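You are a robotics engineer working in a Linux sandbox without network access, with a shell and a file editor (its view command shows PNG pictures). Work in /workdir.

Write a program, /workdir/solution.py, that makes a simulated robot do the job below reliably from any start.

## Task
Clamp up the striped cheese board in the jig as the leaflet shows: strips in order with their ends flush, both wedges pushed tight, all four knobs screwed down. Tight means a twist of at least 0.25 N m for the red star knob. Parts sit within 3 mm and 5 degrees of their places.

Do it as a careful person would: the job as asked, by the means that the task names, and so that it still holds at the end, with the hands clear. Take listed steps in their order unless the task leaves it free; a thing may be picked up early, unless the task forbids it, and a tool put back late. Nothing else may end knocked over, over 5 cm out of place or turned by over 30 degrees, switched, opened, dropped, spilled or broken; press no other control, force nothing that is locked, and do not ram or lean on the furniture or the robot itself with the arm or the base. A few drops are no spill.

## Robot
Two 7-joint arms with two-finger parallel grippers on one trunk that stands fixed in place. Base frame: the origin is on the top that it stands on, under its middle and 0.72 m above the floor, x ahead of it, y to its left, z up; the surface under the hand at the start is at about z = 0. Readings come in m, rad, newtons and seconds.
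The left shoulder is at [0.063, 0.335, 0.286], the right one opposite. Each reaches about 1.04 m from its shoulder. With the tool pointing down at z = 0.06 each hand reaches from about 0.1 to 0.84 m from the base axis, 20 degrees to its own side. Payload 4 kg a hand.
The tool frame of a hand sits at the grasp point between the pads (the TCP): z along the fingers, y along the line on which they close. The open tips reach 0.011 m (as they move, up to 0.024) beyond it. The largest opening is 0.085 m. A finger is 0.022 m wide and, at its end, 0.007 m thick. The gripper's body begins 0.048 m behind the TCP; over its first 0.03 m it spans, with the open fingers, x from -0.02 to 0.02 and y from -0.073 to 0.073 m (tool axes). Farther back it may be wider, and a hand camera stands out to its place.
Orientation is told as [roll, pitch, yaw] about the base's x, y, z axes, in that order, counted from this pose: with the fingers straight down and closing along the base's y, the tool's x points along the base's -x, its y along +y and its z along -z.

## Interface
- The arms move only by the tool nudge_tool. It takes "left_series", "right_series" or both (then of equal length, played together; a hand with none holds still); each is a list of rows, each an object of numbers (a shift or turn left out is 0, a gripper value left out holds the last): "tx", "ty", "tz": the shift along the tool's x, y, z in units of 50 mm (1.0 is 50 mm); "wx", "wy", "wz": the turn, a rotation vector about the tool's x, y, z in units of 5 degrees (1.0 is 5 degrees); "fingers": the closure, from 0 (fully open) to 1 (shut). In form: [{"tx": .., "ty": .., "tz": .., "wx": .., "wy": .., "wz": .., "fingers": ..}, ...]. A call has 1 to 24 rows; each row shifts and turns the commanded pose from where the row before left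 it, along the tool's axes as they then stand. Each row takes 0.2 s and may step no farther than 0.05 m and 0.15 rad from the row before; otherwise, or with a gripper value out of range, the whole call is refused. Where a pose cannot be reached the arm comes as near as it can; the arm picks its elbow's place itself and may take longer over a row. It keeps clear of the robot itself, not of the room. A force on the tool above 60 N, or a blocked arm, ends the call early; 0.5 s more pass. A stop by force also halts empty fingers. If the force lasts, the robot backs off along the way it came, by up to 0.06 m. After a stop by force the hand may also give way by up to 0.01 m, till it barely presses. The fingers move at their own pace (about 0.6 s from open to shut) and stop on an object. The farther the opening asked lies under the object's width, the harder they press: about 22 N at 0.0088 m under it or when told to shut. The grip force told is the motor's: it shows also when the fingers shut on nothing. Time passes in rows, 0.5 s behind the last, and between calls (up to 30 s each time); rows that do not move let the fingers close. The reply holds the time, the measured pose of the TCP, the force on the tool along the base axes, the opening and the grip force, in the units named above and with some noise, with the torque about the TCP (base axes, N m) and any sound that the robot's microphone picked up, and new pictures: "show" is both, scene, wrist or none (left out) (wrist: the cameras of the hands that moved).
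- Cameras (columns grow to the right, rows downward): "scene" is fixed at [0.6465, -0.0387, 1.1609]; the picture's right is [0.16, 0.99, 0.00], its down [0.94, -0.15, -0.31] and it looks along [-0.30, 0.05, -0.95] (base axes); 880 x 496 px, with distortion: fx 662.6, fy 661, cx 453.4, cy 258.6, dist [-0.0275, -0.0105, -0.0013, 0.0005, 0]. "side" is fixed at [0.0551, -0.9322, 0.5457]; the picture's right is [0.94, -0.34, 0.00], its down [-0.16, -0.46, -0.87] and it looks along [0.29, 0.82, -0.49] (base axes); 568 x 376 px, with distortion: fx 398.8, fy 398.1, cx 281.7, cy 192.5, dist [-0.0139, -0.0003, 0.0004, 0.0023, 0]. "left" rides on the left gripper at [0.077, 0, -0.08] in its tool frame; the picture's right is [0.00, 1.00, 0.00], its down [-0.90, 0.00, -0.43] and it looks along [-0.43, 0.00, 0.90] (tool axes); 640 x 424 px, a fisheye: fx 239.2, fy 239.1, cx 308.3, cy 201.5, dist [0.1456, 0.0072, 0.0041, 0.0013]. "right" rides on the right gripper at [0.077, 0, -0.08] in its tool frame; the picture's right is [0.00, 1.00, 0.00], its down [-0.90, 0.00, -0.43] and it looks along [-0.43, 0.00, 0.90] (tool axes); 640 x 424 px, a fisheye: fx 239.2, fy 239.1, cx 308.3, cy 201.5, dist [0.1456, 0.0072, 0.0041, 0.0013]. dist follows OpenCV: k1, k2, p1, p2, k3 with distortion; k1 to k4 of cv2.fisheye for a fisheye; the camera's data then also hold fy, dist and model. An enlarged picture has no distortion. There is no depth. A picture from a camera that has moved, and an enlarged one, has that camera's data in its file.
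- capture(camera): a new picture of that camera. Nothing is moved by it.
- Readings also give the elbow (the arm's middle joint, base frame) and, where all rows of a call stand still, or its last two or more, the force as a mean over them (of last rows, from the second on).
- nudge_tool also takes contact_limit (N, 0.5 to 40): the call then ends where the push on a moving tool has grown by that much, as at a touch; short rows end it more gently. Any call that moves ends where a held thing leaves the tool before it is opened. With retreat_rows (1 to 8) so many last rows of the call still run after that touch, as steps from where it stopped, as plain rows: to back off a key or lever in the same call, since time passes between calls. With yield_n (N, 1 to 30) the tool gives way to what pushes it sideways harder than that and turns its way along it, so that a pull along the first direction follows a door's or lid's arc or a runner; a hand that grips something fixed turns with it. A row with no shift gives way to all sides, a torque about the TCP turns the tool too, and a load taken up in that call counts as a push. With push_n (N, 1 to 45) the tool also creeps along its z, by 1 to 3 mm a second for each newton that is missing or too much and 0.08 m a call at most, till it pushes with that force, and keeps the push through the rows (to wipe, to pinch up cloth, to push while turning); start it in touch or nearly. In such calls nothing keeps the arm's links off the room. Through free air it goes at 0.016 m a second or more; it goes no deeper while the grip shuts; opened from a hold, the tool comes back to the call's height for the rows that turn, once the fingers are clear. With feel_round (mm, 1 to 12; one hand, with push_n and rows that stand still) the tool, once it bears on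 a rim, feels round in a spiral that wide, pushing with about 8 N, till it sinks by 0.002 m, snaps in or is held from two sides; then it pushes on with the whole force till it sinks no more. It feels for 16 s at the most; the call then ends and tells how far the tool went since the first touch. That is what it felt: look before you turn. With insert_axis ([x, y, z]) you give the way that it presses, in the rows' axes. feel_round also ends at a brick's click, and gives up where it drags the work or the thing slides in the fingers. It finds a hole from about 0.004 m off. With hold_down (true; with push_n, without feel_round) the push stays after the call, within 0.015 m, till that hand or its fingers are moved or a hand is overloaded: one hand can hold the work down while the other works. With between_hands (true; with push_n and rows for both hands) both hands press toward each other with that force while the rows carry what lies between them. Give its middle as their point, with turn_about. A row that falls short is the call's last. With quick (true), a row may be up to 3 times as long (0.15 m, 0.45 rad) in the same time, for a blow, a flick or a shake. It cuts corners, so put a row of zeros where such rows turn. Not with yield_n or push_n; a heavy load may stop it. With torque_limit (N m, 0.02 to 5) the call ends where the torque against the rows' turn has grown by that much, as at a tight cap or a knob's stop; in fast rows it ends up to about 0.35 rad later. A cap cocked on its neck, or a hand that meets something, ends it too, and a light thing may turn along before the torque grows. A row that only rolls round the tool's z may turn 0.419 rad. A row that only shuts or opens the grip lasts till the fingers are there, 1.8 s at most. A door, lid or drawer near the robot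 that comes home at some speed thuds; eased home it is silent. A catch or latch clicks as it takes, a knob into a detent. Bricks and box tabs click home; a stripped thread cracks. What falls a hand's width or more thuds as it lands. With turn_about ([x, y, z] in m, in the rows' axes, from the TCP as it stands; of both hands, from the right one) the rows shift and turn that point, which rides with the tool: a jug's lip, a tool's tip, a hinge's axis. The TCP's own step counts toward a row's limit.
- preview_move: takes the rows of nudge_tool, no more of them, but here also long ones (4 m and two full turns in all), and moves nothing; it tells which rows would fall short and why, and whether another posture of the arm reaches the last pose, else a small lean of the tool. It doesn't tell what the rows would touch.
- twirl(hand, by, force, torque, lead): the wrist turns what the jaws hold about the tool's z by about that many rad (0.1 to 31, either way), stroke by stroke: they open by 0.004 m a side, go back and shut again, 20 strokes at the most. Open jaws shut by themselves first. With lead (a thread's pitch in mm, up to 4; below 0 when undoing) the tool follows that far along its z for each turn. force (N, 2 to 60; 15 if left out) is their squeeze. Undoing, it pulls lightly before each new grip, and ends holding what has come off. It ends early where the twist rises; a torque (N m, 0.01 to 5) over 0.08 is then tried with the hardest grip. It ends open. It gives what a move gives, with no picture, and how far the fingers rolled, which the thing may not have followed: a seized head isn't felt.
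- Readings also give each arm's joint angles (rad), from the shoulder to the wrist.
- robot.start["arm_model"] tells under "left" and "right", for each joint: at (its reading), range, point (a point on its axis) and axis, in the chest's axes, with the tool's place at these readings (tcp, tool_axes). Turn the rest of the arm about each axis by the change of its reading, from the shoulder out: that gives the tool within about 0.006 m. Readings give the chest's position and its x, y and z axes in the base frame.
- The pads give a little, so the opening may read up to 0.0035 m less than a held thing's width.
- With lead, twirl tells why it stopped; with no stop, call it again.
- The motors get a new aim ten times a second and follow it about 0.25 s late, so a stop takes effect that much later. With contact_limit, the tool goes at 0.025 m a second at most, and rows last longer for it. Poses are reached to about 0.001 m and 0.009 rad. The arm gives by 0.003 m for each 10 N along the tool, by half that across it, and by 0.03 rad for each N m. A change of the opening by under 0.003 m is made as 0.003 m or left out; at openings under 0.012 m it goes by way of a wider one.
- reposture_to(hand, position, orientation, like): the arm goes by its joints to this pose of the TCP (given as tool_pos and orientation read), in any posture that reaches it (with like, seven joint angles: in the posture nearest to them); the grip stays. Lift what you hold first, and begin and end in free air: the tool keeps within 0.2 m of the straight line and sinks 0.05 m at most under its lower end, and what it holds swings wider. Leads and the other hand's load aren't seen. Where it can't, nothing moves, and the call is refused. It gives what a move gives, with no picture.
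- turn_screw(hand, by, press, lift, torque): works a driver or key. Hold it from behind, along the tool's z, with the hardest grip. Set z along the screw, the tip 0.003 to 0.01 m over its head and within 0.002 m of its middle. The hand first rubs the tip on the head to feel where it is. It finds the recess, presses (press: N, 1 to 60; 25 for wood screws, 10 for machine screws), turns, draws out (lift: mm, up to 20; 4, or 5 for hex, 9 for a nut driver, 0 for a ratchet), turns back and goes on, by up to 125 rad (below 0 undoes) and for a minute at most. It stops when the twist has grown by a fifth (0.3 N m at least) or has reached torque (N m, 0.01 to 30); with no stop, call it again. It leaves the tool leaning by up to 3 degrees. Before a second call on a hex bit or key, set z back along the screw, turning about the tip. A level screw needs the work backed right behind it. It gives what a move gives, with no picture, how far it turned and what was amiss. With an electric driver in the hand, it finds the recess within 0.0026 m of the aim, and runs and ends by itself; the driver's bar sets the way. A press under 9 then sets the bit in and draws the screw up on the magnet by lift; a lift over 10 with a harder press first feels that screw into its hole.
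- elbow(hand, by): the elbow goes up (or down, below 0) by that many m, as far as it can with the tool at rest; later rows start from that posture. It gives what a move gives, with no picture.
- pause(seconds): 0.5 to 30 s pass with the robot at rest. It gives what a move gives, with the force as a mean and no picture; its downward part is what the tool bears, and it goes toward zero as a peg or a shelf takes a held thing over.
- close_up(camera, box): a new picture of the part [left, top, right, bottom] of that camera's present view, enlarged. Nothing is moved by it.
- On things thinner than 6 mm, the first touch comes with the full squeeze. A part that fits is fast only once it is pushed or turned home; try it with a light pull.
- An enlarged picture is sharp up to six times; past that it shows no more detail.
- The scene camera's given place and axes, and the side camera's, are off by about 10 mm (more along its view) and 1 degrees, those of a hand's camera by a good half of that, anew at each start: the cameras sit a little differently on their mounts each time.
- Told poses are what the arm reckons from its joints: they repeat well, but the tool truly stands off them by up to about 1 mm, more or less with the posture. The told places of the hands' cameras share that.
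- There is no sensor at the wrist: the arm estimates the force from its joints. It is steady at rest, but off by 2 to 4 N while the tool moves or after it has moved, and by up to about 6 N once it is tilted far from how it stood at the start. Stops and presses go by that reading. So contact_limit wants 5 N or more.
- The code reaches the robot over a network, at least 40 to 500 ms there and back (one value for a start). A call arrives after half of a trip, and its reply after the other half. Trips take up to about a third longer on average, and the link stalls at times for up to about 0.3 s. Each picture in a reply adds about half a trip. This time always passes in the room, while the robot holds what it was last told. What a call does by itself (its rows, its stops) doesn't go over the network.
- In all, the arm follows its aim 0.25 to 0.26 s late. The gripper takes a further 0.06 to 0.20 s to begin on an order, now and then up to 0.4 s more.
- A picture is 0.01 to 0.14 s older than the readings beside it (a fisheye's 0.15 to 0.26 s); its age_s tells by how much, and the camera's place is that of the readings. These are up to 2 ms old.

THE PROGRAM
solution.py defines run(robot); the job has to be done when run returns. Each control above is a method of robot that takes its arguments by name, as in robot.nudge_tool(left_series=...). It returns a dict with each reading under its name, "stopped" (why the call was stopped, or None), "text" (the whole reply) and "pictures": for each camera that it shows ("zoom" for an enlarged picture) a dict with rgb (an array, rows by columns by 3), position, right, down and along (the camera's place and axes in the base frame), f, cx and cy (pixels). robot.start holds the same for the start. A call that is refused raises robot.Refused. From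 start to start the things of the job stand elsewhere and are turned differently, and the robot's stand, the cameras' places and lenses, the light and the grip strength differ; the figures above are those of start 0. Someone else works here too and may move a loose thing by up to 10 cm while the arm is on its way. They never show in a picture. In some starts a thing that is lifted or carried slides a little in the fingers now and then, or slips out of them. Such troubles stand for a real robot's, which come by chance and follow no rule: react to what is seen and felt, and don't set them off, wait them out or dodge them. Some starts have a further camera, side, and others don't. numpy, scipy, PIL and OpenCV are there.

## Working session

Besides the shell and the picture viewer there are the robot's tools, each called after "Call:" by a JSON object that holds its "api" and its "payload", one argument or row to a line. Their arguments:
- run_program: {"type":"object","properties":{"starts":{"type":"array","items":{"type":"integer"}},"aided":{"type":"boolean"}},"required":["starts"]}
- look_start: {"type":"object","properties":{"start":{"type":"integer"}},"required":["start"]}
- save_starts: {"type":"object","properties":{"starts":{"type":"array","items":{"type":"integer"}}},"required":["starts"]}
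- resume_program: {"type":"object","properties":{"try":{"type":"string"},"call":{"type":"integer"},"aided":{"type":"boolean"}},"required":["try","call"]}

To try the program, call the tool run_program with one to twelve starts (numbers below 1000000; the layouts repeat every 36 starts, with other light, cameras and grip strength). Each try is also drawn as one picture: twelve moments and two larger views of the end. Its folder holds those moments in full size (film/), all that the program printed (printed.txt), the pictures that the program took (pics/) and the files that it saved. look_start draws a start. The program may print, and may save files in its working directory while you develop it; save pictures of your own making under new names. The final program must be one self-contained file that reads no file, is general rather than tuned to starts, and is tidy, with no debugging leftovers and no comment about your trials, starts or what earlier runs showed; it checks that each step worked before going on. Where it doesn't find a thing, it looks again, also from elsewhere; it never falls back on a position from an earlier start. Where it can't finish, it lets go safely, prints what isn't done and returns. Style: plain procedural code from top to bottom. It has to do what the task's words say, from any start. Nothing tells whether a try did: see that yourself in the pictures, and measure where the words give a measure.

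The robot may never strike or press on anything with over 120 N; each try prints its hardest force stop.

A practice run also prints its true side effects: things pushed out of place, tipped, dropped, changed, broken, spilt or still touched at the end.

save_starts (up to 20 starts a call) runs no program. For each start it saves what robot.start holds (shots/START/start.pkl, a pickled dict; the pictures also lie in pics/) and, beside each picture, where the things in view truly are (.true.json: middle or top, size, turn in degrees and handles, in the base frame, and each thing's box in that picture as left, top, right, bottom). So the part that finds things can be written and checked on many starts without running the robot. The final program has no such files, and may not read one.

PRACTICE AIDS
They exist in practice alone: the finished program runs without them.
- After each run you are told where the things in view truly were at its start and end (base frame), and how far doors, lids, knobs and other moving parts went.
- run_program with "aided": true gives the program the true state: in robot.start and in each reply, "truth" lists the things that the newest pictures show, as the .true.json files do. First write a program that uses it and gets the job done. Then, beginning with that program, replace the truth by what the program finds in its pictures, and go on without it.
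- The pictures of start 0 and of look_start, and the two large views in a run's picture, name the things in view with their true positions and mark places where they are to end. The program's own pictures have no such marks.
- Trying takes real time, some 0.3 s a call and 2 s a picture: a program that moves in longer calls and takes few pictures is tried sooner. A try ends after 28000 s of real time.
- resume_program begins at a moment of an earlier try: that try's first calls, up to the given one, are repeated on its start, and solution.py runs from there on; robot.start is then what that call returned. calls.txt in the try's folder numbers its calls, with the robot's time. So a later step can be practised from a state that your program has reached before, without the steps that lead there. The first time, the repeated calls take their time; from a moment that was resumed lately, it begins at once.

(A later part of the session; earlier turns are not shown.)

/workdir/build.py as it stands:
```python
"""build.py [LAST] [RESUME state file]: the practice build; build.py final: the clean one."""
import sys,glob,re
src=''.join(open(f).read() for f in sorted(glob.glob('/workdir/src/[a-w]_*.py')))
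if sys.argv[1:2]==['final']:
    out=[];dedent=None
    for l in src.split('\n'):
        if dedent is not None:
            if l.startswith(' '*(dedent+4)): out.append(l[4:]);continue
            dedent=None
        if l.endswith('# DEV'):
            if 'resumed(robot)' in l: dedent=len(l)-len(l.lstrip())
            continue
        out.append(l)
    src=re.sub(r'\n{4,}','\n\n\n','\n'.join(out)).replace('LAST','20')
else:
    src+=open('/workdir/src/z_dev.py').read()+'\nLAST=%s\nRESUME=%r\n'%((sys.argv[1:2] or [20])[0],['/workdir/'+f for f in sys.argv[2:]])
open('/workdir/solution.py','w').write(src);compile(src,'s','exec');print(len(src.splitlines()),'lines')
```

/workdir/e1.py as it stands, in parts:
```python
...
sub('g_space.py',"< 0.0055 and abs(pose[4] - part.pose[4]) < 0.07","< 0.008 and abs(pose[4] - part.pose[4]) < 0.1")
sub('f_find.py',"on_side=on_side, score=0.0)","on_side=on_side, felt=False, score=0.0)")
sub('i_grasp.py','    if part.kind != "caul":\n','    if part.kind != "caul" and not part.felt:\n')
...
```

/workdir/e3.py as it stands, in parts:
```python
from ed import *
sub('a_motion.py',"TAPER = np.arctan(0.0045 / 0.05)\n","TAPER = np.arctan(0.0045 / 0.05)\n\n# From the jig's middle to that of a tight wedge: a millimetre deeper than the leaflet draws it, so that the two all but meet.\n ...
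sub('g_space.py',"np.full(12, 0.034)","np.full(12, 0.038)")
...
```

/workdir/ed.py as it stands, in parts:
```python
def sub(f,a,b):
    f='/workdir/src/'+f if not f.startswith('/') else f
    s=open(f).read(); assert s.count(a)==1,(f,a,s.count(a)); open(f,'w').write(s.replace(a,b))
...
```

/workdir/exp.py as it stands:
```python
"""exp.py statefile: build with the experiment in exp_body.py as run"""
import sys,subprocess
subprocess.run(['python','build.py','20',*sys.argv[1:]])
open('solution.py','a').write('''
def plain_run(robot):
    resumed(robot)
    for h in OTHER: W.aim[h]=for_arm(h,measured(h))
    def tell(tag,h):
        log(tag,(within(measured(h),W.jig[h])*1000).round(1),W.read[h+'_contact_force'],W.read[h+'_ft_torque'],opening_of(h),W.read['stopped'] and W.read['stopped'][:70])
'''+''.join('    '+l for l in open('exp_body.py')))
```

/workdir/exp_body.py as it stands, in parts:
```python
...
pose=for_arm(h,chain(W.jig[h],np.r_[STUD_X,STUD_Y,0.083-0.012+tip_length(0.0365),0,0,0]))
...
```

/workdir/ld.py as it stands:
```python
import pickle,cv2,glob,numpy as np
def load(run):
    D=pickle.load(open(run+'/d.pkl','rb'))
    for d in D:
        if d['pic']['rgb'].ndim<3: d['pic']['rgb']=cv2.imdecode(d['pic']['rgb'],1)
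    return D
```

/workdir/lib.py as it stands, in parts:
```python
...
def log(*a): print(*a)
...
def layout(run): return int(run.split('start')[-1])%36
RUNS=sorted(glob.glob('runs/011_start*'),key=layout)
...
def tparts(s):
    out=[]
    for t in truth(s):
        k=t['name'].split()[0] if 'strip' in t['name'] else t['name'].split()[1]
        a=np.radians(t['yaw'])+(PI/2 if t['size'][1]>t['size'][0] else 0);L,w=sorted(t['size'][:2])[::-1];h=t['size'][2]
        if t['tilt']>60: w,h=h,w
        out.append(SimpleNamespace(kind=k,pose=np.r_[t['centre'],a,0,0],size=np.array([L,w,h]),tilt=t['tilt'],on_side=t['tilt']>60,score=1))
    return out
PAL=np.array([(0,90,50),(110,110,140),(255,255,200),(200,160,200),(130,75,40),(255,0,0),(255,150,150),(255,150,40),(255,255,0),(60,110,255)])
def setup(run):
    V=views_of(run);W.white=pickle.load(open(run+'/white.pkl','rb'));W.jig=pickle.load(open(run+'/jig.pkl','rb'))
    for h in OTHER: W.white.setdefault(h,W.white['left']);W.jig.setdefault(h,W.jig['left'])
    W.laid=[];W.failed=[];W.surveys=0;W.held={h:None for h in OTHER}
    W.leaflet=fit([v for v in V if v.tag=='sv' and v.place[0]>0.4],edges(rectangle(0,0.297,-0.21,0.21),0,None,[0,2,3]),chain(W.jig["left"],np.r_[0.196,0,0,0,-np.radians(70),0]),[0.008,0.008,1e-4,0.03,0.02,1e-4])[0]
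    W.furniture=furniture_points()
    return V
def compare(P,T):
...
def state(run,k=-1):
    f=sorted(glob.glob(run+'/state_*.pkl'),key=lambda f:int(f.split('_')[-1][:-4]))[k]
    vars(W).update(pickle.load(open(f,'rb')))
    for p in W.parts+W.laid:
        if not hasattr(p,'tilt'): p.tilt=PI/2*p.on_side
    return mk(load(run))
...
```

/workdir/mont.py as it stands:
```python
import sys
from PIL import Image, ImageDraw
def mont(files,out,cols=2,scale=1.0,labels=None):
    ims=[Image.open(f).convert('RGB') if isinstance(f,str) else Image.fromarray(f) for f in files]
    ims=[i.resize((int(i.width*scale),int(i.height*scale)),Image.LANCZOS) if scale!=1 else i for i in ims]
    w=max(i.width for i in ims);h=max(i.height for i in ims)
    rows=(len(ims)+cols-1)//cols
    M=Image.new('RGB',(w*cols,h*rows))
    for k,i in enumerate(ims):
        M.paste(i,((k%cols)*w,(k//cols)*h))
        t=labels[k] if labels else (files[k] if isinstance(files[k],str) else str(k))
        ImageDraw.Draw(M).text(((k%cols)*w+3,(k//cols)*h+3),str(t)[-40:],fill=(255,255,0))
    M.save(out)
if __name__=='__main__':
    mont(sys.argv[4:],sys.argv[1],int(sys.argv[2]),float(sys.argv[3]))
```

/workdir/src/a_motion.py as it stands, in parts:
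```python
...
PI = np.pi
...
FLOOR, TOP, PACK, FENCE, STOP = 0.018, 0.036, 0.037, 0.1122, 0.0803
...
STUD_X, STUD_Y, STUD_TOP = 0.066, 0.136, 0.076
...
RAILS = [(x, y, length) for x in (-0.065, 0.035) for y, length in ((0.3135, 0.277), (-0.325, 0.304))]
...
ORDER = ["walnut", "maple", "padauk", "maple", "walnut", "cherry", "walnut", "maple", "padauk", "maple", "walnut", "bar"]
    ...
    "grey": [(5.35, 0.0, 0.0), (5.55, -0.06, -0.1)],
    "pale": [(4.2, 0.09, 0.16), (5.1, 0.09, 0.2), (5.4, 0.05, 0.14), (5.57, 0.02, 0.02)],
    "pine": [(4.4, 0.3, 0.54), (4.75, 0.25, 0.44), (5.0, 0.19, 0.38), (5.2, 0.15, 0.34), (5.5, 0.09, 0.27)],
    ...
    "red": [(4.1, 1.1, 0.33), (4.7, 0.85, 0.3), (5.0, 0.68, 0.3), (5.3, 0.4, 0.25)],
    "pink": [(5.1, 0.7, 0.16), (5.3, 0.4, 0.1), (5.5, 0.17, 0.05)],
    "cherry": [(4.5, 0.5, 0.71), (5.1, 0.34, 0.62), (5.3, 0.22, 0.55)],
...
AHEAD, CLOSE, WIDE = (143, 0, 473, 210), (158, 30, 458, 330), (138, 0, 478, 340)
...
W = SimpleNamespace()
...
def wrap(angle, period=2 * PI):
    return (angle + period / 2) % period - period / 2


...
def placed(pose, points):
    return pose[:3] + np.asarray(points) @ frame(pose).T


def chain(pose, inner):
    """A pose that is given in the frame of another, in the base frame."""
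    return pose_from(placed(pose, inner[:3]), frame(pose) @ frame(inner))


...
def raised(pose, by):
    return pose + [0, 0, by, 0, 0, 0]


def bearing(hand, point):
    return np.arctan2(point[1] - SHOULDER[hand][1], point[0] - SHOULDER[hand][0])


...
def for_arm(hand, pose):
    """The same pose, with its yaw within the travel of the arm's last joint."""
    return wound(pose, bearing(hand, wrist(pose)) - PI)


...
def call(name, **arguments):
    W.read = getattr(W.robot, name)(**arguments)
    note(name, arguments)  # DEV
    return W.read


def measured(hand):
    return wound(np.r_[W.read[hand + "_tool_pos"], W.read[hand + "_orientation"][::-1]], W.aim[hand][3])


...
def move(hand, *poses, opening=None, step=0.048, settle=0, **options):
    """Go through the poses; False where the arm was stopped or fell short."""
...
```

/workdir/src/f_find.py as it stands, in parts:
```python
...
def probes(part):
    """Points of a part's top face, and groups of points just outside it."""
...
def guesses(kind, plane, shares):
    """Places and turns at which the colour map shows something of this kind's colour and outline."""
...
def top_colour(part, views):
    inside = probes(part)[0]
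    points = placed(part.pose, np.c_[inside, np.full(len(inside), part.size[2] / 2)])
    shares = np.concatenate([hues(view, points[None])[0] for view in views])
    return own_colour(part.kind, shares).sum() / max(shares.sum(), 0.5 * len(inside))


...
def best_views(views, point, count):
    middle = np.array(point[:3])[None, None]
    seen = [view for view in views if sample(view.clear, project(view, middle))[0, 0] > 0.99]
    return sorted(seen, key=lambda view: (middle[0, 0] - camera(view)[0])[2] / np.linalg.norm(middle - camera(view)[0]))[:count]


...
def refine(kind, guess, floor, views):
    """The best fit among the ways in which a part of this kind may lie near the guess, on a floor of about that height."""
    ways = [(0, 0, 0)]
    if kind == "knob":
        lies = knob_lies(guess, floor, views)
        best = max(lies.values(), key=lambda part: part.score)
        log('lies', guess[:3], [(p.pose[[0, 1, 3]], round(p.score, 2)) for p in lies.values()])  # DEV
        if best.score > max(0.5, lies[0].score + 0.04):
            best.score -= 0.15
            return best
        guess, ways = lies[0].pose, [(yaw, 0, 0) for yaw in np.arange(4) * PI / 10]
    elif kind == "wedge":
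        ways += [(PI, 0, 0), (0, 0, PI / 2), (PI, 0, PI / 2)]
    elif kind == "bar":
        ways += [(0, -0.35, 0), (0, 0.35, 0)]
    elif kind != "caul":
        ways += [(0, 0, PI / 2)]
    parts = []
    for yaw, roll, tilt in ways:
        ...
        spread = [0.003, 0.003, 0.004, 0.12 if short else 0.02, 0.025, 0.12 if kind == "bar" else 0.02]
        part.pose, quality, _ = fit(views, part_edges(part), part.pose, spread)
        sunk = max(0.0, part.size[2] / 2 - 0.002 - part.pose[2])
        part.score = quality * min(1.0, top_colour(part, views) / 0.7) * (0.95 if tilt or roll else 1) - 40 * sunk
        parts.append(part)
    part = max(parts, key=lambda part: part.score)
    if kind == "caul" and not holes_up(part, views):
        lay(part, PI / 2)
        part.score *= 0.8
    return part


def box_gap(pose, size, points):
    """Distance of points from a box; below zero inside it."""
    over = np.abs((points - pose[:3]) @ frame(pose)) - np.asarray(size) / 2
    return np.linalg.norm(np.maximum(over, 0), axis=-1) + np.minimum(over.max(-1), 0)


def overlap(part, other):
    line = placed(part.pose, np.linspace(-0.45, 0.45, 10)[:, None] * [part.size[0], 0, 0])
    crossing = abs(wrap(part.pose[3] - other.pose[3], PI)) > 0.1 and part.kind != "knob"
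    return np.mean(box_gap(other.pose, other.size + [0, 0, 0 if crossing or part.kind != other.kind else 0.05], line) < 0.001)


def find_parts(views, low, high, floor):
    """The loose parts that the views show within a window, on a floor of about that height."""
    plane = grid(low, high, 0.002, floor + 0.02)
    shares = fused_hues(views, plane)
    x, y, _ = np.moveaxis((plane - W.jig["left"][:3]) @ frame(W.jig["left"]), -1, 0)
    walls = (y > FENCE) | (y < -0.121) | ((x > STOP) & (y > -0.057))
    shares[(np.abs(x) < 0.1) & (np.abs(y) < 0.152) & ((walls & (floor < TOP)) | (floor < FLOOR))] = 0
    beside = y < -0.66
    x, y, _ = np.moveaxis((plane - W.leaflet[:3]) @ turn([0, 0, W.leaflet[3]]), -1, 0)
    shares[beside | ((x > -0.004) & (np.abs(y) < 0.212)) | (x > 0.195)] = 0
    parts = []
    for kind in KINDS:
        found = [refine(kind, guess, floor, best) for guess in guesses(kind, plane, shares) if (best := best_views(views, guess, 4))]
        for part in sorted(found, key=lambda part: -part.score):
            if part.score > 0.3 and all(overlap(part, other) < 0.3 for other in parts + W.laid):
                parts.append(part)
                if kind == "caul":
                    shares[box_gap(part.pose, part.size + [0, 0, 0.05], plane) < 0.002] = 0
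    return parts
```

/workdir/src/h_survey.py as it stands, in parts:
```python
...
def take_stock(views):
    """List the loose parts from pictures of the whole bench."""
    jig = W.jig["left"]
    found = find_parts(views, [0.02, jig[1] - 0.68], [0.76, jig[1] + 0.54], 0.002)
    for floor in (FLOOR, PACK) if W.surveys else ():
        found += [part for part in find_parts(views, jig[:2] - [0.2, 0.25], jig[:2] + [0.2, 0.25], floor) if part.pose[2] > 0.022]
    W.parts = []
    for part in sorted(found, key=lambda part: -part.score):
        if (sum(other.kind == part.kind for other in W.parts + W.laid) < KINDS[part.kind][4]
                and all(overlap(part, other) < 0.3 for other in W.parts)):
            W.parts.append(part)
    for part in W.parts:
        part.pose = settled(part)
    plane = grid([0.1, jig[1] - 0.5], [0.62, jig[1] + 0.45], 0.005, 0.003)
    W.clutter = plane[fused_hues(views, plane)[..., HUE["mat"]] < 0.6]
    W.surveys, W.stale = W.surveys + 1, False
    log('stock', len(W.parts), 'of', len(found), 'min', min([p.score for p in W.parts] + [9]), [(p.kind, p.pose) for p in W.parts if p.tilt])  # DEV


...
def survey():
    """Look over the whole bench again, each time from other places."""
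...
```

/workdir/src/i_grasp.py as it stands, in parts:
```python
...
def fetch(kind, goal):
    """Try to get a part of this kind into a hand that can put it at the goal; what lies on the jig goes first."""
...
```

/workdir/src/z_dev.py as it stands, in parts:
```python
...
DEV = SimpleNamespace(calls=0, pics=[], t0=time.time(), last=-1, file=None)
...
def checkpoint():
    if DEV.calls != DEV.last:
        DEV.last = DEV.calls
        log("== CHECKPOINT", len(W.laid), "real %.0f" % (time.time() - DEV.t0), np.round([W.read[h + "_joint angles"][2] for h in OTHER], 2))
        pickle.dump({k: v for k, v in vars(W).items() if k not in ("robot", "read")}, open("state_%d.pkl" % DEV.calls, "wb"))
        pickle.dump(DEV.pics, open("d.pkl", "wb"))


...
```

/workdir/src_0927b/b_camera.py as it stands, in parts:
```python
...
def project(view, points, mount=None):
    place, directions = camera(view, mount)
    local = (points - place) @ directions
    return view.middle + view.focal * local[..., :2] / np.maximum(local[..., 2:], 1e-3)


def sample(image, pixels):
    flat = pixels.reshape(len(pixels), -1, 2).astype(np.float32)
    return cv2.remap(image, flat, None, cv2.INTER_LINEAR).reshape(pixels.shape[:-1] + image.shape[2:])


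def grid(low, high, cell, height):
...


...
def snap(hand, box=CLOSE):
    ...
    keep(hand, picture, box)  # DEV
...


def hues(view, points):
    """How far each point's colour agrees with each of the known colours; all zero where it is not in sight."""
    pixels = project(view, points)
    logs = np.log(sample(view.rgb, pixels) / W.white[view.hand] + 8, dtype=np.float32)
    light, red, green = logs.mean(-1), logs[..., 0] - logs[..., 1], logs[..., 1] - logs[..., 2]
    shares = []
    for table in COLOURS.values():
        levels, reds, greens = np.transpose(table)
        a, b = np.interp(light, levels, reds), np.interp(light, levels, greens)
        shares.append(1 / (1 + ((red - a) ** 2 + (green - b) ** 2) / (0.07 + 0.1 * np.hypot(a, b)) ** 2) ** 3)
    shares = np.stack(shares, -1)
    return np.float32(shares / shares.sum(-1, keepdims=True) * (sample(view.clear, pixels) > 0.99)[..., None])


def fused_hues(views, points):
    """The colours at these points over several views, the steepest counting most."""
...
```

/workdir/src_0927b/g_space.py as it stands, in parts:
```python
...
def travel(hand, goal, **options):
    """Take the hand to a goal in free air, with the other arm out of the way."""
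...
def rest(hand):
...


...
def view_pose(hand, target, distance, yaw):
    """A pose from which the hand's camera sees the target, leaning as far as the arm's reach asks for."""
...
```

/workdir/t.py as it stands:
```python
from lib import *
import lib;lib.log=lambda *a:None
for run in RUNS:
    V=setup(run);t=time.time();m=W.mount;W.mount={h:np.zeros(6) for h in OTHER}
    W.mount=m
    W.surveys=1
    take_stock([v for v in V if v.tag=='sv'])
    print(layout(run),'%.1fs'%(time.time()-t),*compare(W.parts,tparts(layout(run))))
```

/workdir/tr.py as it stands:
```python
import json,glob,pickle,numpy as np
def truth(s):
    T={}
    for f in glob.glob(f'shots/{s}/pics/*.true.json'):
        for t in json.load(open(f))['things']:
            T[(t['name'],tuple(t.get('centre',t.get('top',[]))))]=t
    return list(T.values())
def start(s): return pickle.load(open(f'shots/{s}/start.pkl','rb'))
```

```bash
cd /workdir && cat > t9.py <<'E'
from lib import *
import lib;lib.log=lambda *a:None
for L in (16,17):
    run=[r for r in RUNS if layout(r)==L][0]
    V=setup(run);V=[v for v in V if v.tag=='sv'];jig=W.jig['left']
    print([(q.kind,q.pose[:4],q.tilt) for q in tparts(L) if q.kind in ('maple','caul')],jig)
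    for fl in (0.002,FLOOR,PACK):
        F=find_parts(V,[0.02, jig[1] - 0.68], [0.76, jig[1] + 0.54],fl) if fl<0.01 else find_parts(V, jig[:2] - [0.2, 0.25], jig[:2] + [0.2, 0.25],fl)
        print(fl,[(p.kind,p.pose[:4],round(float(p.score),2),p.tilt) for p in F if p.kind in ('maple','caul')])
E
python t9.py
```

```text
[('maple', array([ 0.332, -0.115,  0.016, -0.052]), 0), ('maple', array([ 0.322, -0.308,  0.016,  2.67 ]), 0), ('maple', array([0.283, 0.446, 0.016, 2.985]), 0), ('maple', array([0.316, 0.324, 0.016, 0.052]), 0), ('caul', array([ 0.5  ,  0.071,  0.012, -1.658]), 0), ('caul', array([ 0.537, -0.288,  0.012, -1.501]), 0)] [0.349 0.07  0.    0.003 0.    0.   ]
0.002 [('caul', array([ 0.537, -0.29 ,  0.011,  1.63 ]), 0.68, 0), ('caul', array([0.502, 0.071, 0.011, 1.486]), 0.61, 0), ('maple', array([ 0.321, -0.309,  0.014,  2.665]), 0.66, 0), ('maple', array([ 0.331, -0.116,  0.014,  3.088]), 0.6, 0), ('maple', array([0.316, 0.325, 0.014, 0.05 ]), 0.55, 0)]
0.018 [('caul', array([0.506, 0.081, 0.028, 1.486]), 0.49, 0), ('maple', array([0.316, 0.325, 0.015, 0.042]), 0.48, 0), ('maple', array([ 0.332, -0.116,  0.015,  3.089]), 0.47, 1.5707963267948966)]
0.037 [('caul', array([0.507, 0.063, 0.037, 1.485]), 0.52, 0)]
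[('maple', array([ 0.144, -0.104,  0.01 ,  3.089]), 0), ('maple', array([ 0.171, -0.401,  0.01 ,  3.072]), 0), ('maple', array([ 0.564,  0.332,  0.01 , -1.518]), 0), ('maple', array([0.314, 0.257, 0.016, 0.035]), 0), ('caul', array([ 0.499,  0.025,  0.012, -1.588]), 0), ('caul', array([ 0.549, -0.374,  0.012, -1.379]), 0)] [0.35  0.02  0.    0.002 0.    0.   ]
0.002 [('caul', array([0.501, 0.025, 0.012, 1.547]), 0.68, 0), ('caul', array([ 0.55 , -0.373,  0.021,  1.757]), 0.63, 0), ('maple', array([0.316, 0.257, 0.014, 0.037]), 0.69, 0), ('maple', array([ 0.171, -0.402,  0.01 ,  3.072]), 0.69, 0), ('maple', array([ 0.146, -0.105,  0.009, -0.049]), 0.65, 0)]
0.018 [('caul', array([0.505, 0.028, 0.028, 1.546]), 0.5, 0), ('maple', array([0.316, 0.257, 0.014, 0.036]), 0.69, 0)]
0.037 [('caul', array([0.508, 0.03 , 0.041, 1.55 ]), 0.49, 0)]
```

```bash
cd /workdir && cat > t9.py <<'E'
from lib import *
import lib;lib.log=lambda *a:None
ims=[]
for L,g in ((16,[0.283,0.446,0.016,2.985,0,0]),(17,[0.564,0.332,0.01,-1.518,0,0])):
    run=[r for r in RUNS if layout(r)==L][0]
    V=setup(run);V=[v for v in V if v.tag=='sv'];g=np.array(g)
    B=best_views(V,g,4)
    p=refine('maple',g,0.002,B);print(p.pose,p.score,top_colour(p,B))
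    pl=grid(g[:2]-0.11,g[:2]+0.11,0.002,0.022);sh=fused_hues(V,pl)
    print(guesses('maple',pl,sh))
    ims.append(cv2.resize(np.uint8(sh@PAL),(330,330),interpolation=0))
    pl=grid(g[:2]-0.11,g[:2]+0.11,0.22/330,0.022)[:330,:330]
    ims+=[sample(v.rgb,project(v,pl)) for v in B[:2]]
    for v in B:
        l=np.log(sample(v.rgb,project(v,placed(p.pose,np.c_[probes(p)[0],np.full(26,0.0095)])[None]))/W.white[v.hand]+8)[0];l=np.median(l,0)
        print('  %.2f %.2f %.2f'%(l.mean(),l[0]-l[1],l[1]-l[2]),end='')
mont(ims,'v/a.png',3,1.0)
E
python t9.py
```

```text
[ 0.284  0.447  0.013  2.981 -0.016  0.066] 0.39813623 0.5678551
[array([0.297, 0.452, 0.012, 3.037, 0.   , 0.   ]), array([0.299, 0.44 , 0.012, 2.932, 0.   , 0.   ]), array([0.205, 0.456, 0.012, 3.002, 0.   , 0.   ])]
  5.54 0.07 0.14  5.54 0.07 0.14  5.50 0.07 0.15  5.40 0.07 0.14[ 0.566  0.332  0.009 -1.521  0.006 -0.01 ] 0.41802612 0.54329586
[array([0.604, 0.226, 0.012, 0.   , 0.   , 0.   ]), array([0.572, 0.302, 0.012, 1.85 , 0.   , 0.   ]), array([0.56 , 0.288, 0.012, 1.536, 0.   , 0.   ]), array([0.574, 0.254, 0.012, 1.85 , 0.   , 0.   ]), array([0.566, 0.384, 0.012, 1.641, 0.   , 0.   ])]
  5.57 -0.00 -0.03  5.57 -0.00 -0.04  5.57 -0.01 -0.04
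```

View /workdir/v/a.png

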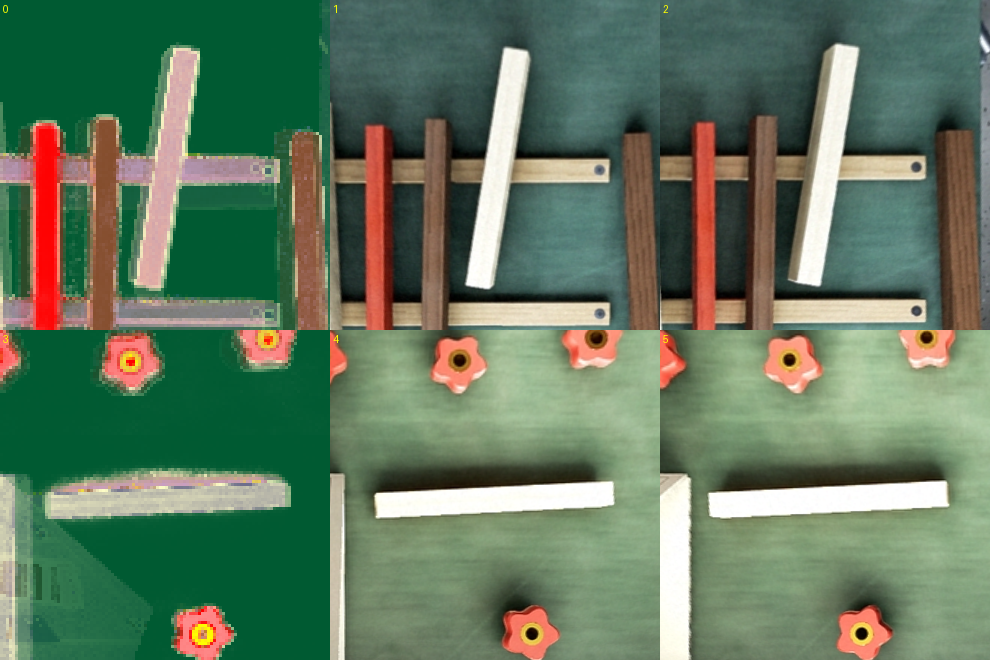

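```bash
cd /workdir && python - <<'E'
from ed import *
sub('b_camera.py','''    logs = np.log(sample(view.rgb, pixels) / W.white[view.hand] + 8, dtype=np.float32)
''','''    rgb = sample(view.rgb, pixels)
    logs = np.log(np.where(rgb > 250, 255, np.minimum(rgb / W.white[view.hand], 255)) + 8, dtype=np.float32)
''')
sub('a_motion.py','(5.4, 0.05, 0.14), (5.57, 0.02, 0.02)]','(5.4, 0.05, 0.14), (5.51, 0.04, 0.11), (5.57, 0.0, 0.01)]')
sub('a_motion.py','(5.5, 0.17, 0.05)]','(5.47, 0.2, 0.04)]')
sub('f_find.py','''    line = placed(part.pose, np.linspace(-0.45, 0.45, 10)[:, None] * [part.size[0], 0, 0])
    crossing''','''    line = centre_line(part)
    crossing''')
sub('f_find.py','''def overlap(part, other):''','''def centre_line(part):
    return placed(part.pose, np.linspace(-0.45, 0.45, 10)[:, None] * [part.size[0], 0, 0])


def is_rail(part):
    return any(np.mean(box_gap(chain(W.jig["left"], np.r_[x, y, 0, 0, 0, 0]), [0.012, length, 0.03], centre_line(part)) < 0) > 0.75
               for x, y, length in RAILS) and part.kind in ("walnut", "maple") and part.pose[2] < part.size[2] / 2 + 0.004


def overlap(part, other):''')
sub('f_find.py','if part.score > 0.3 and all(','if part.score > 0.3 and not is_rail(part) and all(')
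E
cat > t10.py <<'E'
from lib import *
import lib;lib.log=lambda *a:None
runs={}
for r in sorted(glob.glob('runs/01[2-9]_start*')):
    if len(glob.glob(r+'/state_*'))and os.path.exists(r+'/d.pkl') and open(r+'/log.txt').readline().split()[1] in ['%ds'%k for k in range(60)]: runs[r.split('start')[1]]=r
print(runs.keys())
def one(run):
    V=state(run,0);W.laid=[];W.surveys=0
    n=int(sorted(glob.glob(run+'/state_*.pkl'),key=lambda f:int(f.split('_')[-1][:-4]))[0].split('_')[-1][:-4])
    V=[v for v in V if int(v.tag.split()[0])<=n and abs(v.place[2]-0.394)<0.012 and abs(wrap(v.pose[3]-PI))<0.2]
    t=time.time();take_stock(V)
    print(run[5:],len(V),'%.1fs'%(time.time()-t),*compare(W.parts,tparts(layout(run))),{k:round(float(min([top_colour(p,best_views(V,p.pose,4)) for p in W.parts if p.kind==k]+[9])),2) for k in ('maple','caul','knob','walnut','padauk','cherry')},flush=True)
from multiprocessing import Pool
cv2.setNumThreads(1)
Pool(2).map(one,list(runs.values()),1)
E
sed -i 's/^for run in RUNS:/for run in RUNS[5:8]:/' t.py; python t.py | cut -c1-200; OMP_NUM_THREADS=1 python t10.py | cut -c1-280
```

```text
12 10.7s ['k0.50', 'k0.49', 'k0.47', 'k0.37'] MISS []
16 10.2s ['k0.56', 'k0.51', 'k0.49', 'k0.46'] MISS []
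17 10.7s ['k0.65', 'caul [1, 1, 9, -6, -7, 22] side0/0 0.63', 'bar [-1, -1, -3, -5, 0, -428] side0/26 0.61', 'k0.60', 'k0.59', 'k0.58'] MISS []
dict_keys(['0', '1', '29', '7', '12', '16', '34', '4'])
016_start1 10 6.3s ['k0.53', 'k0.48', 'k0.48', 'k0.48'] MISS [] {'maple': 0.9, 'caul': 0.87, 'knob': 0.98, 'walnut': 0.72, 'padauk': 1.0, 'cherry': 0.98}
019_start0 10 6.5s ['k0.58', 'k0.55', 'k0.54', 'k0.51'] MISS [] {'maple': 0.69, 'caul': 0.97, 'knob': 0.99, 'walnut': 0.73, 'padauk': 1.0, 'cherry': 0.96}
019_start29 10 6.3s ['k0.65', 'k0.64', 'k0.61', 'k0.60'] MISS [] {'maple': 0.94, 'caul': 0.95, 'knob': 0.96, 'walnut': 0.88, 'padauk': 1.0, 'cherry': 0.99}
016_start7 10 6.8s ['k0.64', 'k0.63', 'k0.62', 'k0.58', 'maple [0, 0, -2, 9, 0, 0] side1/0 0.54'] MISS [] {'maple': 0.84, 'caul': 0.95, 'knob': 1.0, 'walnut': 0.57, 'padauk': 1.0, 'cherry': 0.99}
019_start12 10 6.8s ['maple [0, -2, -2, -8, 0, 20] side1/0 0.57', 'k0.49', 'k0.44TILT0.9', 'k0.43', 'k0.37'] MISS [] {'maple': 0.66, 'caul': 0.96, 'knob': 0.67, 'walnut': 0.86, 'padauk': 0.72, 'cherry': 0.99}
019_start16 10 6.2s ['k0.55', 'k0.54', 'k0.53', 'k0.49'] MISS [] {'maple': 0.52, 'caul': 0.97, 'knob': 1.0, 'walnut': 0.83, 'padauk': 1.0, 'cherry': 0.97}
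019_start34 10 6.5s ['k0.61', 'k0.59', 'k0.57', 'k0.53'] MISS [] {'maple': 0.87, 'caul': 0.81, 'knob': 0.66, 'walnut': 0.75, 'padauk': 0.95, 'cherry': 0.98}
019_start4 10 7.0s ['bar [2, 0, -3, 3, 0, -396] side0/25 0.67', 'maple [1, -1, -2, 6, 56, 70] side1/3 0.59', 'k0.53', 'k0.50', 'k0.49', 'k0.45'] MISS [] {'maple': 0.91, 'caul': 0.75, 'knob': 1.0, 'walnut': 0.78, 'padauk': 0.98, 'cherry': 0.97}
```

```bash
cd /workdir && python - <<'E'
from ed import *
sub('h_survey.py','jig[1] + 0.54], 0.002)','jig[1] + 0.54], 0.0)')
sub('f_find.py','plane = grid(low, high, 0.002, floor + 0.02)','plane = grid(low, high, 0.002, max(floor + 0.019, 0.022))')
sub('f_find.py','''        found = [refine(kind, guess, floor, best) for guess''','''        under = max(floor, 0.0035 * (kind in ORDER))
        found = [refine(kind, guess, under, best) for guess''')
sub('f_find.py','''        best = max(lies.values(), key=lambda part: part.score)
        log('lies', guess[:3], [(p.pose[[0, 1, 3]], round(p.score, 2)) for p in lies.values()])  # DEV
        if best.score > max(0.5, lies[0].score + 0.04):
            best.score -= 0.15
            return best
        guess, ways''','''        guess, ways''')
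sub('f_find.py','''        part.score *= 0.8
    return part''','''        part.score *= 0.8
    if kind == "knob":
        best = max(lies.values(), key=lambda part: part.score)
        log('lies', guess[:3], np.array([p.score for p in lies.values()]), 'edges %.2f' % part.score, part.pose[2])  # DEV
        if best.score > max(0.5, lies[0].score + 0.04 + max(0, part.score - 0.33)):
            part, best.score = best, best.score - 0.17
    return part''')
E
sed -i 's/lib.log=lambda \*a:None/lib.log=lambda *a: print(*a) if a[0]=="lies" and a[2].max()>0.5 and a[2].argmax() else None/' t10.py t.py;  python t.py | cut -c1-200; OMP_NUM_THREADS=1 python t10.py | cut -c1-150
```

```text
lies [0.539 0.753 0.011] [0.538 0.54  0.429 0.53 ] edges 0.47 0.010243564524604905
12 11.6s ['k0.50', 'k0.50', 'k0.47', 'k0.37'] MISS []
lies [0.271 0.366 0.011] [0.433 0.477 0.564 0.407] edges 0.28 0.011806566444236843
lies [ 0.193 -0.461  0.011] [0.431 0.504 0.523 0.377] edges 0.26 0.008781334234728558
lies [ 0.321 -0.475  0.011] [0.456 0.51  0.529 0.486] edges 0.27 0.009056423427088714
lies [0.4   0.366 0.011] [0.374 0.439 0.514 0.36 ] edges 0.22 0.011337365607199716
lies [ 0.192 -0.462  0.011] [0.453 0.524 0.528 0.462] edges 0.27 0.00877879204617221
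lies [0.453 0.267 0.029] [0.349 0.362 0.352 0.557] edges 0.50 0.010763939292655258
lies [0.456 0.267 0.029] [0.328 0.352 0.31  0.537] edges 0.22 0.0289905157458736
16 10.7s ['k0.56', 'k0.51', 'k0.49', 'k0.46'] MISS []
lies [0.311 0.32  0.011] [0.409 0.438 0.518 0.367] edges 0.24 0.01307780072138091
lies [0.467 0.209 0.029] [0.33  0.348 0.325 0.551] edges 0.26 0.023807856440402796
17 10.5s ['k0.65', 'bar [-1, -1, -3, -5, 0, -427] side0/26 0.61', 'k0.61', 'k0.60', 'k0.57'] MISS []
dict_keys(['0', '1', '29', '7', '12', '16', '34', '4'])
lies [0.313 0.298 0.011] [0.407 0.449 0.548 0.36 ] edges 0.20 0.011528308805626185
lies [ 0.591 -0.285  0.011] [0.38  0.433 0.516 0.38 ] edges 0.19 0.011920782564775554
lies [ 0.654 -0.394  0.011] [0.369 0.441 0.508 0.357] edges 0.17 0.008473496027351564
lies [0.188 0.305 0.011] [0.417 0.471 0.503 0.416] edges 0.21 0.009498618215567177
016_start1 10 6.5s ['k0.54', 'k0.49', 'k0.48', 'k0.48'] MISS [] {'maple': 0.9, 'caul': 0.87, 'knob': 0.98, 'walnut': 0.72, 'padauk': 1.0, 'cherry': 0.
lies [0.292 0.262 0.011] [0.37  0.417 0.501 0.353] edges 0.23 0.013027274432479882
019_start0 10 7.0s ['k0.57', 'k0.55', 'k0.53', 'k0.50'] MISS [] {'maple': 0.69, 'caul': 0.97, 'knob': 0.99, 'walnut': 0.74, 'padauk': 1.0, 'cherry': 0
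lies [0.623 0.9   0.011] [0.637 0.641 0.497 0.601] edges 0.65 0.012088053307839406
lies [0.278 0.14  0.011] [0.423 0.494 0.53  0.368] edges 0.27 0.012271433205645185
lies [0.404 0.16  0.011] [0.425 0.483 0.536 0.38 ] edges 0.27 0.012424455882201445
lies [0.273 0.819 0.011] [0.401 0.451 0.541 0.375] edges 0.26 0.009219628295865015
019_start29 10 7.1s ['k0.65', 'k0.64', 'k0.62', 'k0.60'] MISS [] {'maple': 0.94, 'caul': 0.95, 'knob': 0.97, 'walnut': 0.88, 'padauk': 1.0, 'cherry': 
lies [ 0.256 -0.322  0.011] [0.447 0.487 0.515 0.339] edges 0.26 0.013807470424414502
lies [0.261 0.306 0.011] [0.413 0.458 0.543 0.382] edges 0.23 0.01076834475919987
016_start7 10 7.1s ['k0.64', 'k0.63', 'k0.62', 'k0.58', 'maple [0, 0, -2, 8, 0, -4] side1/0 0.54'] MISS [] {'maple': 0.84, 'caul': 0.95, 'knob': 1.0, 
lies [0.499 0.828 0.011] [0.56  0.601 0.504 0.513] edges 0.49 0.011779296951146953
019_start12 10 7.3s ['maple [0, -2, -2, -8, 0, 19] side1/0 0.57', 'k0.49', 'k0.49', 'k0.44', 'k0.36'] MISS [] {'maple': 0.66, 'caul': 0.96, 'knob': 0.
lies [0.272 0.366 0.011] [0.436 0.489 0.58  0.411] edges 0.29 0.011466366294368872
lies [0.4   0.366 0.011] [0.373 0.436 0.524 0.358] edges 0.22 0.013592949193586676
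019_start16 10 6.7s ['k0.55', 'k0.53', 'k0.53', 'k0.49'] MISS [] {'maple': 0.52, 'caul': 0.97, 'knob': 1.0, 'walnut': 0.83, 'padauk': 1.0, 'cherry': 0
lies [0.223 0.062 0.011] [0.36  0.417 0.509 0.398] edges 0.24 0.010345009501321447
lies [0.101 0.086 0.011] [0.408 0.475 0.532 0.407] edges 0.23 0.010052286730839254
lies [0.261 0.815 0.011] [0.393 0.435 0.527 0.361] edges 0.21 0.011192053020743152
019_start34 10 7.7s ['k0.60', 'k0.59', 'k0.57', 'k0.53'] MISS [] {'maple': 0.87, 'caul': 0.81, 'knob': 0.67, 'walnut': 0.75, 'padauk': 0.95, 'cherry':
lies [0.5   0.417 0.011] [0.684 0.685 0.62  0.593] edges 0.45 0.011466105117870403
lies [ 0.267 -0.332  0.011] [0.429 0.485 0.519 0.386] edges 0.24 0.01403376005232757
lies [ 0.395 -0.335  0.011] [0.433 0.495 0.559 0.393] edges 0.24 0.00987766304175043
019_start4 10 7.4s ['bar [2, 0, -3, 3, 0, -396] side0/25 0.67', 'maple [1, -1, -2, 6, 56, 70] side1/3 0.59', 'k0.53', 'k0.50', 'k0.49', 'k0.45'] MISS 
```

```bash
cd /workdir && cat > exp_body.py <<'E'
W.parts=[]
survey()
dice=np.random.default_rng(3)
home = np.r_[-STUD_X, STUD_Y, 0.072, 0, 0, 0]
def local(x,y):
    h='left';vs=[]
    move(h,opening=0.085)
    for dx,dy,d in ((0.0,0.0,0.2),(0.1,0.1,0.38),(-0.1,-0.1,0.38)):
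        move(h,view_pose(h,[x+dx,y+dy],d,-PI),settle=1);vs.append(snap(h,AHEAD))
    found=[f for f in find_parts(vs,[x-0.2,y-0.2],[x+0.2,y+0.2],0.0) if f.kind=='knob']
    log('FOUND',[(f.pose,f.tilt,f.score) for f in found])
    W.parts=[p for p in W.parts if np.abs(p.pose[:2]-[x,y]).max()>0.2]+found
    W.stale=False
    return found
for n in range(40):
    lying=[p for p in W.parts if p.kind=='knob' and p.tilt]
    mine=lying or sorted([p for p in W.parts if p.kind=='knob'],key=lambda p:p.pose[1])[:1]
    if not mine: break
    others=[p for p in W.parts if not any(p is q for q in mine)]
    W.parts=mine
    h=fetch('knob',home)
    W.parts+=others
    if W.stale: survey()
    if h is None: continue
    x,y=0.36+dice.uniform(-0.04,0.04),0.1+dice.uniform(-0.04,0.04)
    x+=0.12
    p=np.r_[x,y,dice.uniform(0.07,0.14),bearing(h,[x,y])-PI+dice.uniform(-1,1),0,0]
    travel(h,p);s=dice.uniform(0,0.8)
    call('nudge_tool',**{h+'_series':[dict(ty=s,fingers=0.5),dict(ty=s),dict(ty=s)]});W.aim[h]=for_arm(h,measured(h));W.held[h]=None
    log('DROP',p,s)
    move(h,raised(W.aim[h],0.08))
    if h=='right': rest(h)
    local(x,y)
    checkpoint()
    if W.read['time_s']>1700: break
E
python exp.py runs/020_start34/state_452.pkl
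```

```text
1751 lines
```

Call:
{"api": "resume_program", "payload": {
  "try": "023_start34",
  "call": 491
}}

```text
start 34: the program ran to its end; ended at 2504 s after 750 calls; force stops 0; side effects: none; picture: runs/024_start34/film.png
truly, at the start (base frame, m): walnut strip middle [0.151, 0.961, 0.01], turned 106.0 degrees; maple strip middle [0.309, 0.303, 0.016], turned -61.0 degrees; padauk strip middle [0.323, 0.813, 0.016], turned -93.0 degrees; maple strip middle [0.336, 0.148, 0.016], turned -73.0 degrees; walnut strip middle [0.345, 0.955, 0.016], turned -85.0 degrees; cherry strip middle [0.453, 0.107, 0.01], turned 3.0 degrees; walnut strip middle [0.328, 0.707, 0.016], turned -82.0 degrees; maple strip middle [0.345, 0.885, 0.016], turned -95.0 degrees; padauk strip middle [0.161, 0.074, 0.01], turned -102.0 degrees; maple strip middle [0.386, 0.753, 0.016], turned -90.0 degrees; walnut strip middle [0.314, 0.233, 0.016], turned -89.0 degrees; pressure bar middle [0.356, -0.024, 0.009], turned -109.0 degrees; yellow wedge middle [0.647, 0.24, 0.016], turned 137.0 degrees; clamping caul middle [0.5, 0.498, 0.012], turned -83.0 degrees; yellow wedge middle [0.445, 0.235, 0.016], turned 29.0 degrees; clamping caul middle [0.54, 0.145, 0.012], turned -97.0 degrees
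truly, at the end (base frame, m): walnut strip middle [0.347, 0.523, 0.028], turned -90.0 degrees; maple strip middle [0.347, 0.48, 0.028], turned -90.0 degrees; padauk strip middle [0.348, 0.494, 0.028], turned -90.0 degrees; maple strip middle [0.348, 0.61, 0.028], turned 90.0 degrees; walnut strip middle [0.348, 0.465, 0.028], turned 90.0 degrees; cherry strip middle [0.347, 0.545, 0.028], turned 90.0 degrees; walnut strip middle [0.348, 0.625, 0.028], turned 90.0 degrees; maple strip middle [0.347, 0.582, 0.028], turned -90.0 degrees; padauk strip middle [0.348, 0.596, 0.028], turned -90.0 degrees; maple strip middle [0.347, 0.508, 0.028], turned 90.0 degrees; walnut strip middle [0.347, 0.567, 0.028], turned -90.0 degrees; pressure bar middle [0.348, 0.449, 0.027], turned -90.0 degrees; yellow wedge middle [0.375, 0.431, 0.034], turned 84.0 degrees; clamping caul middle [0.415, 0.52, 0.049], turned -90.0 degrees; yellow wedge middle [0.323, 0.432, 0.034], turned -85.0 degrees; clamping caul middle [0.283, 0.519, 0.049], turned 90.0 degrees
resumed /020_start34/state_452.pkl 813.7
time 2504 real 2170
```

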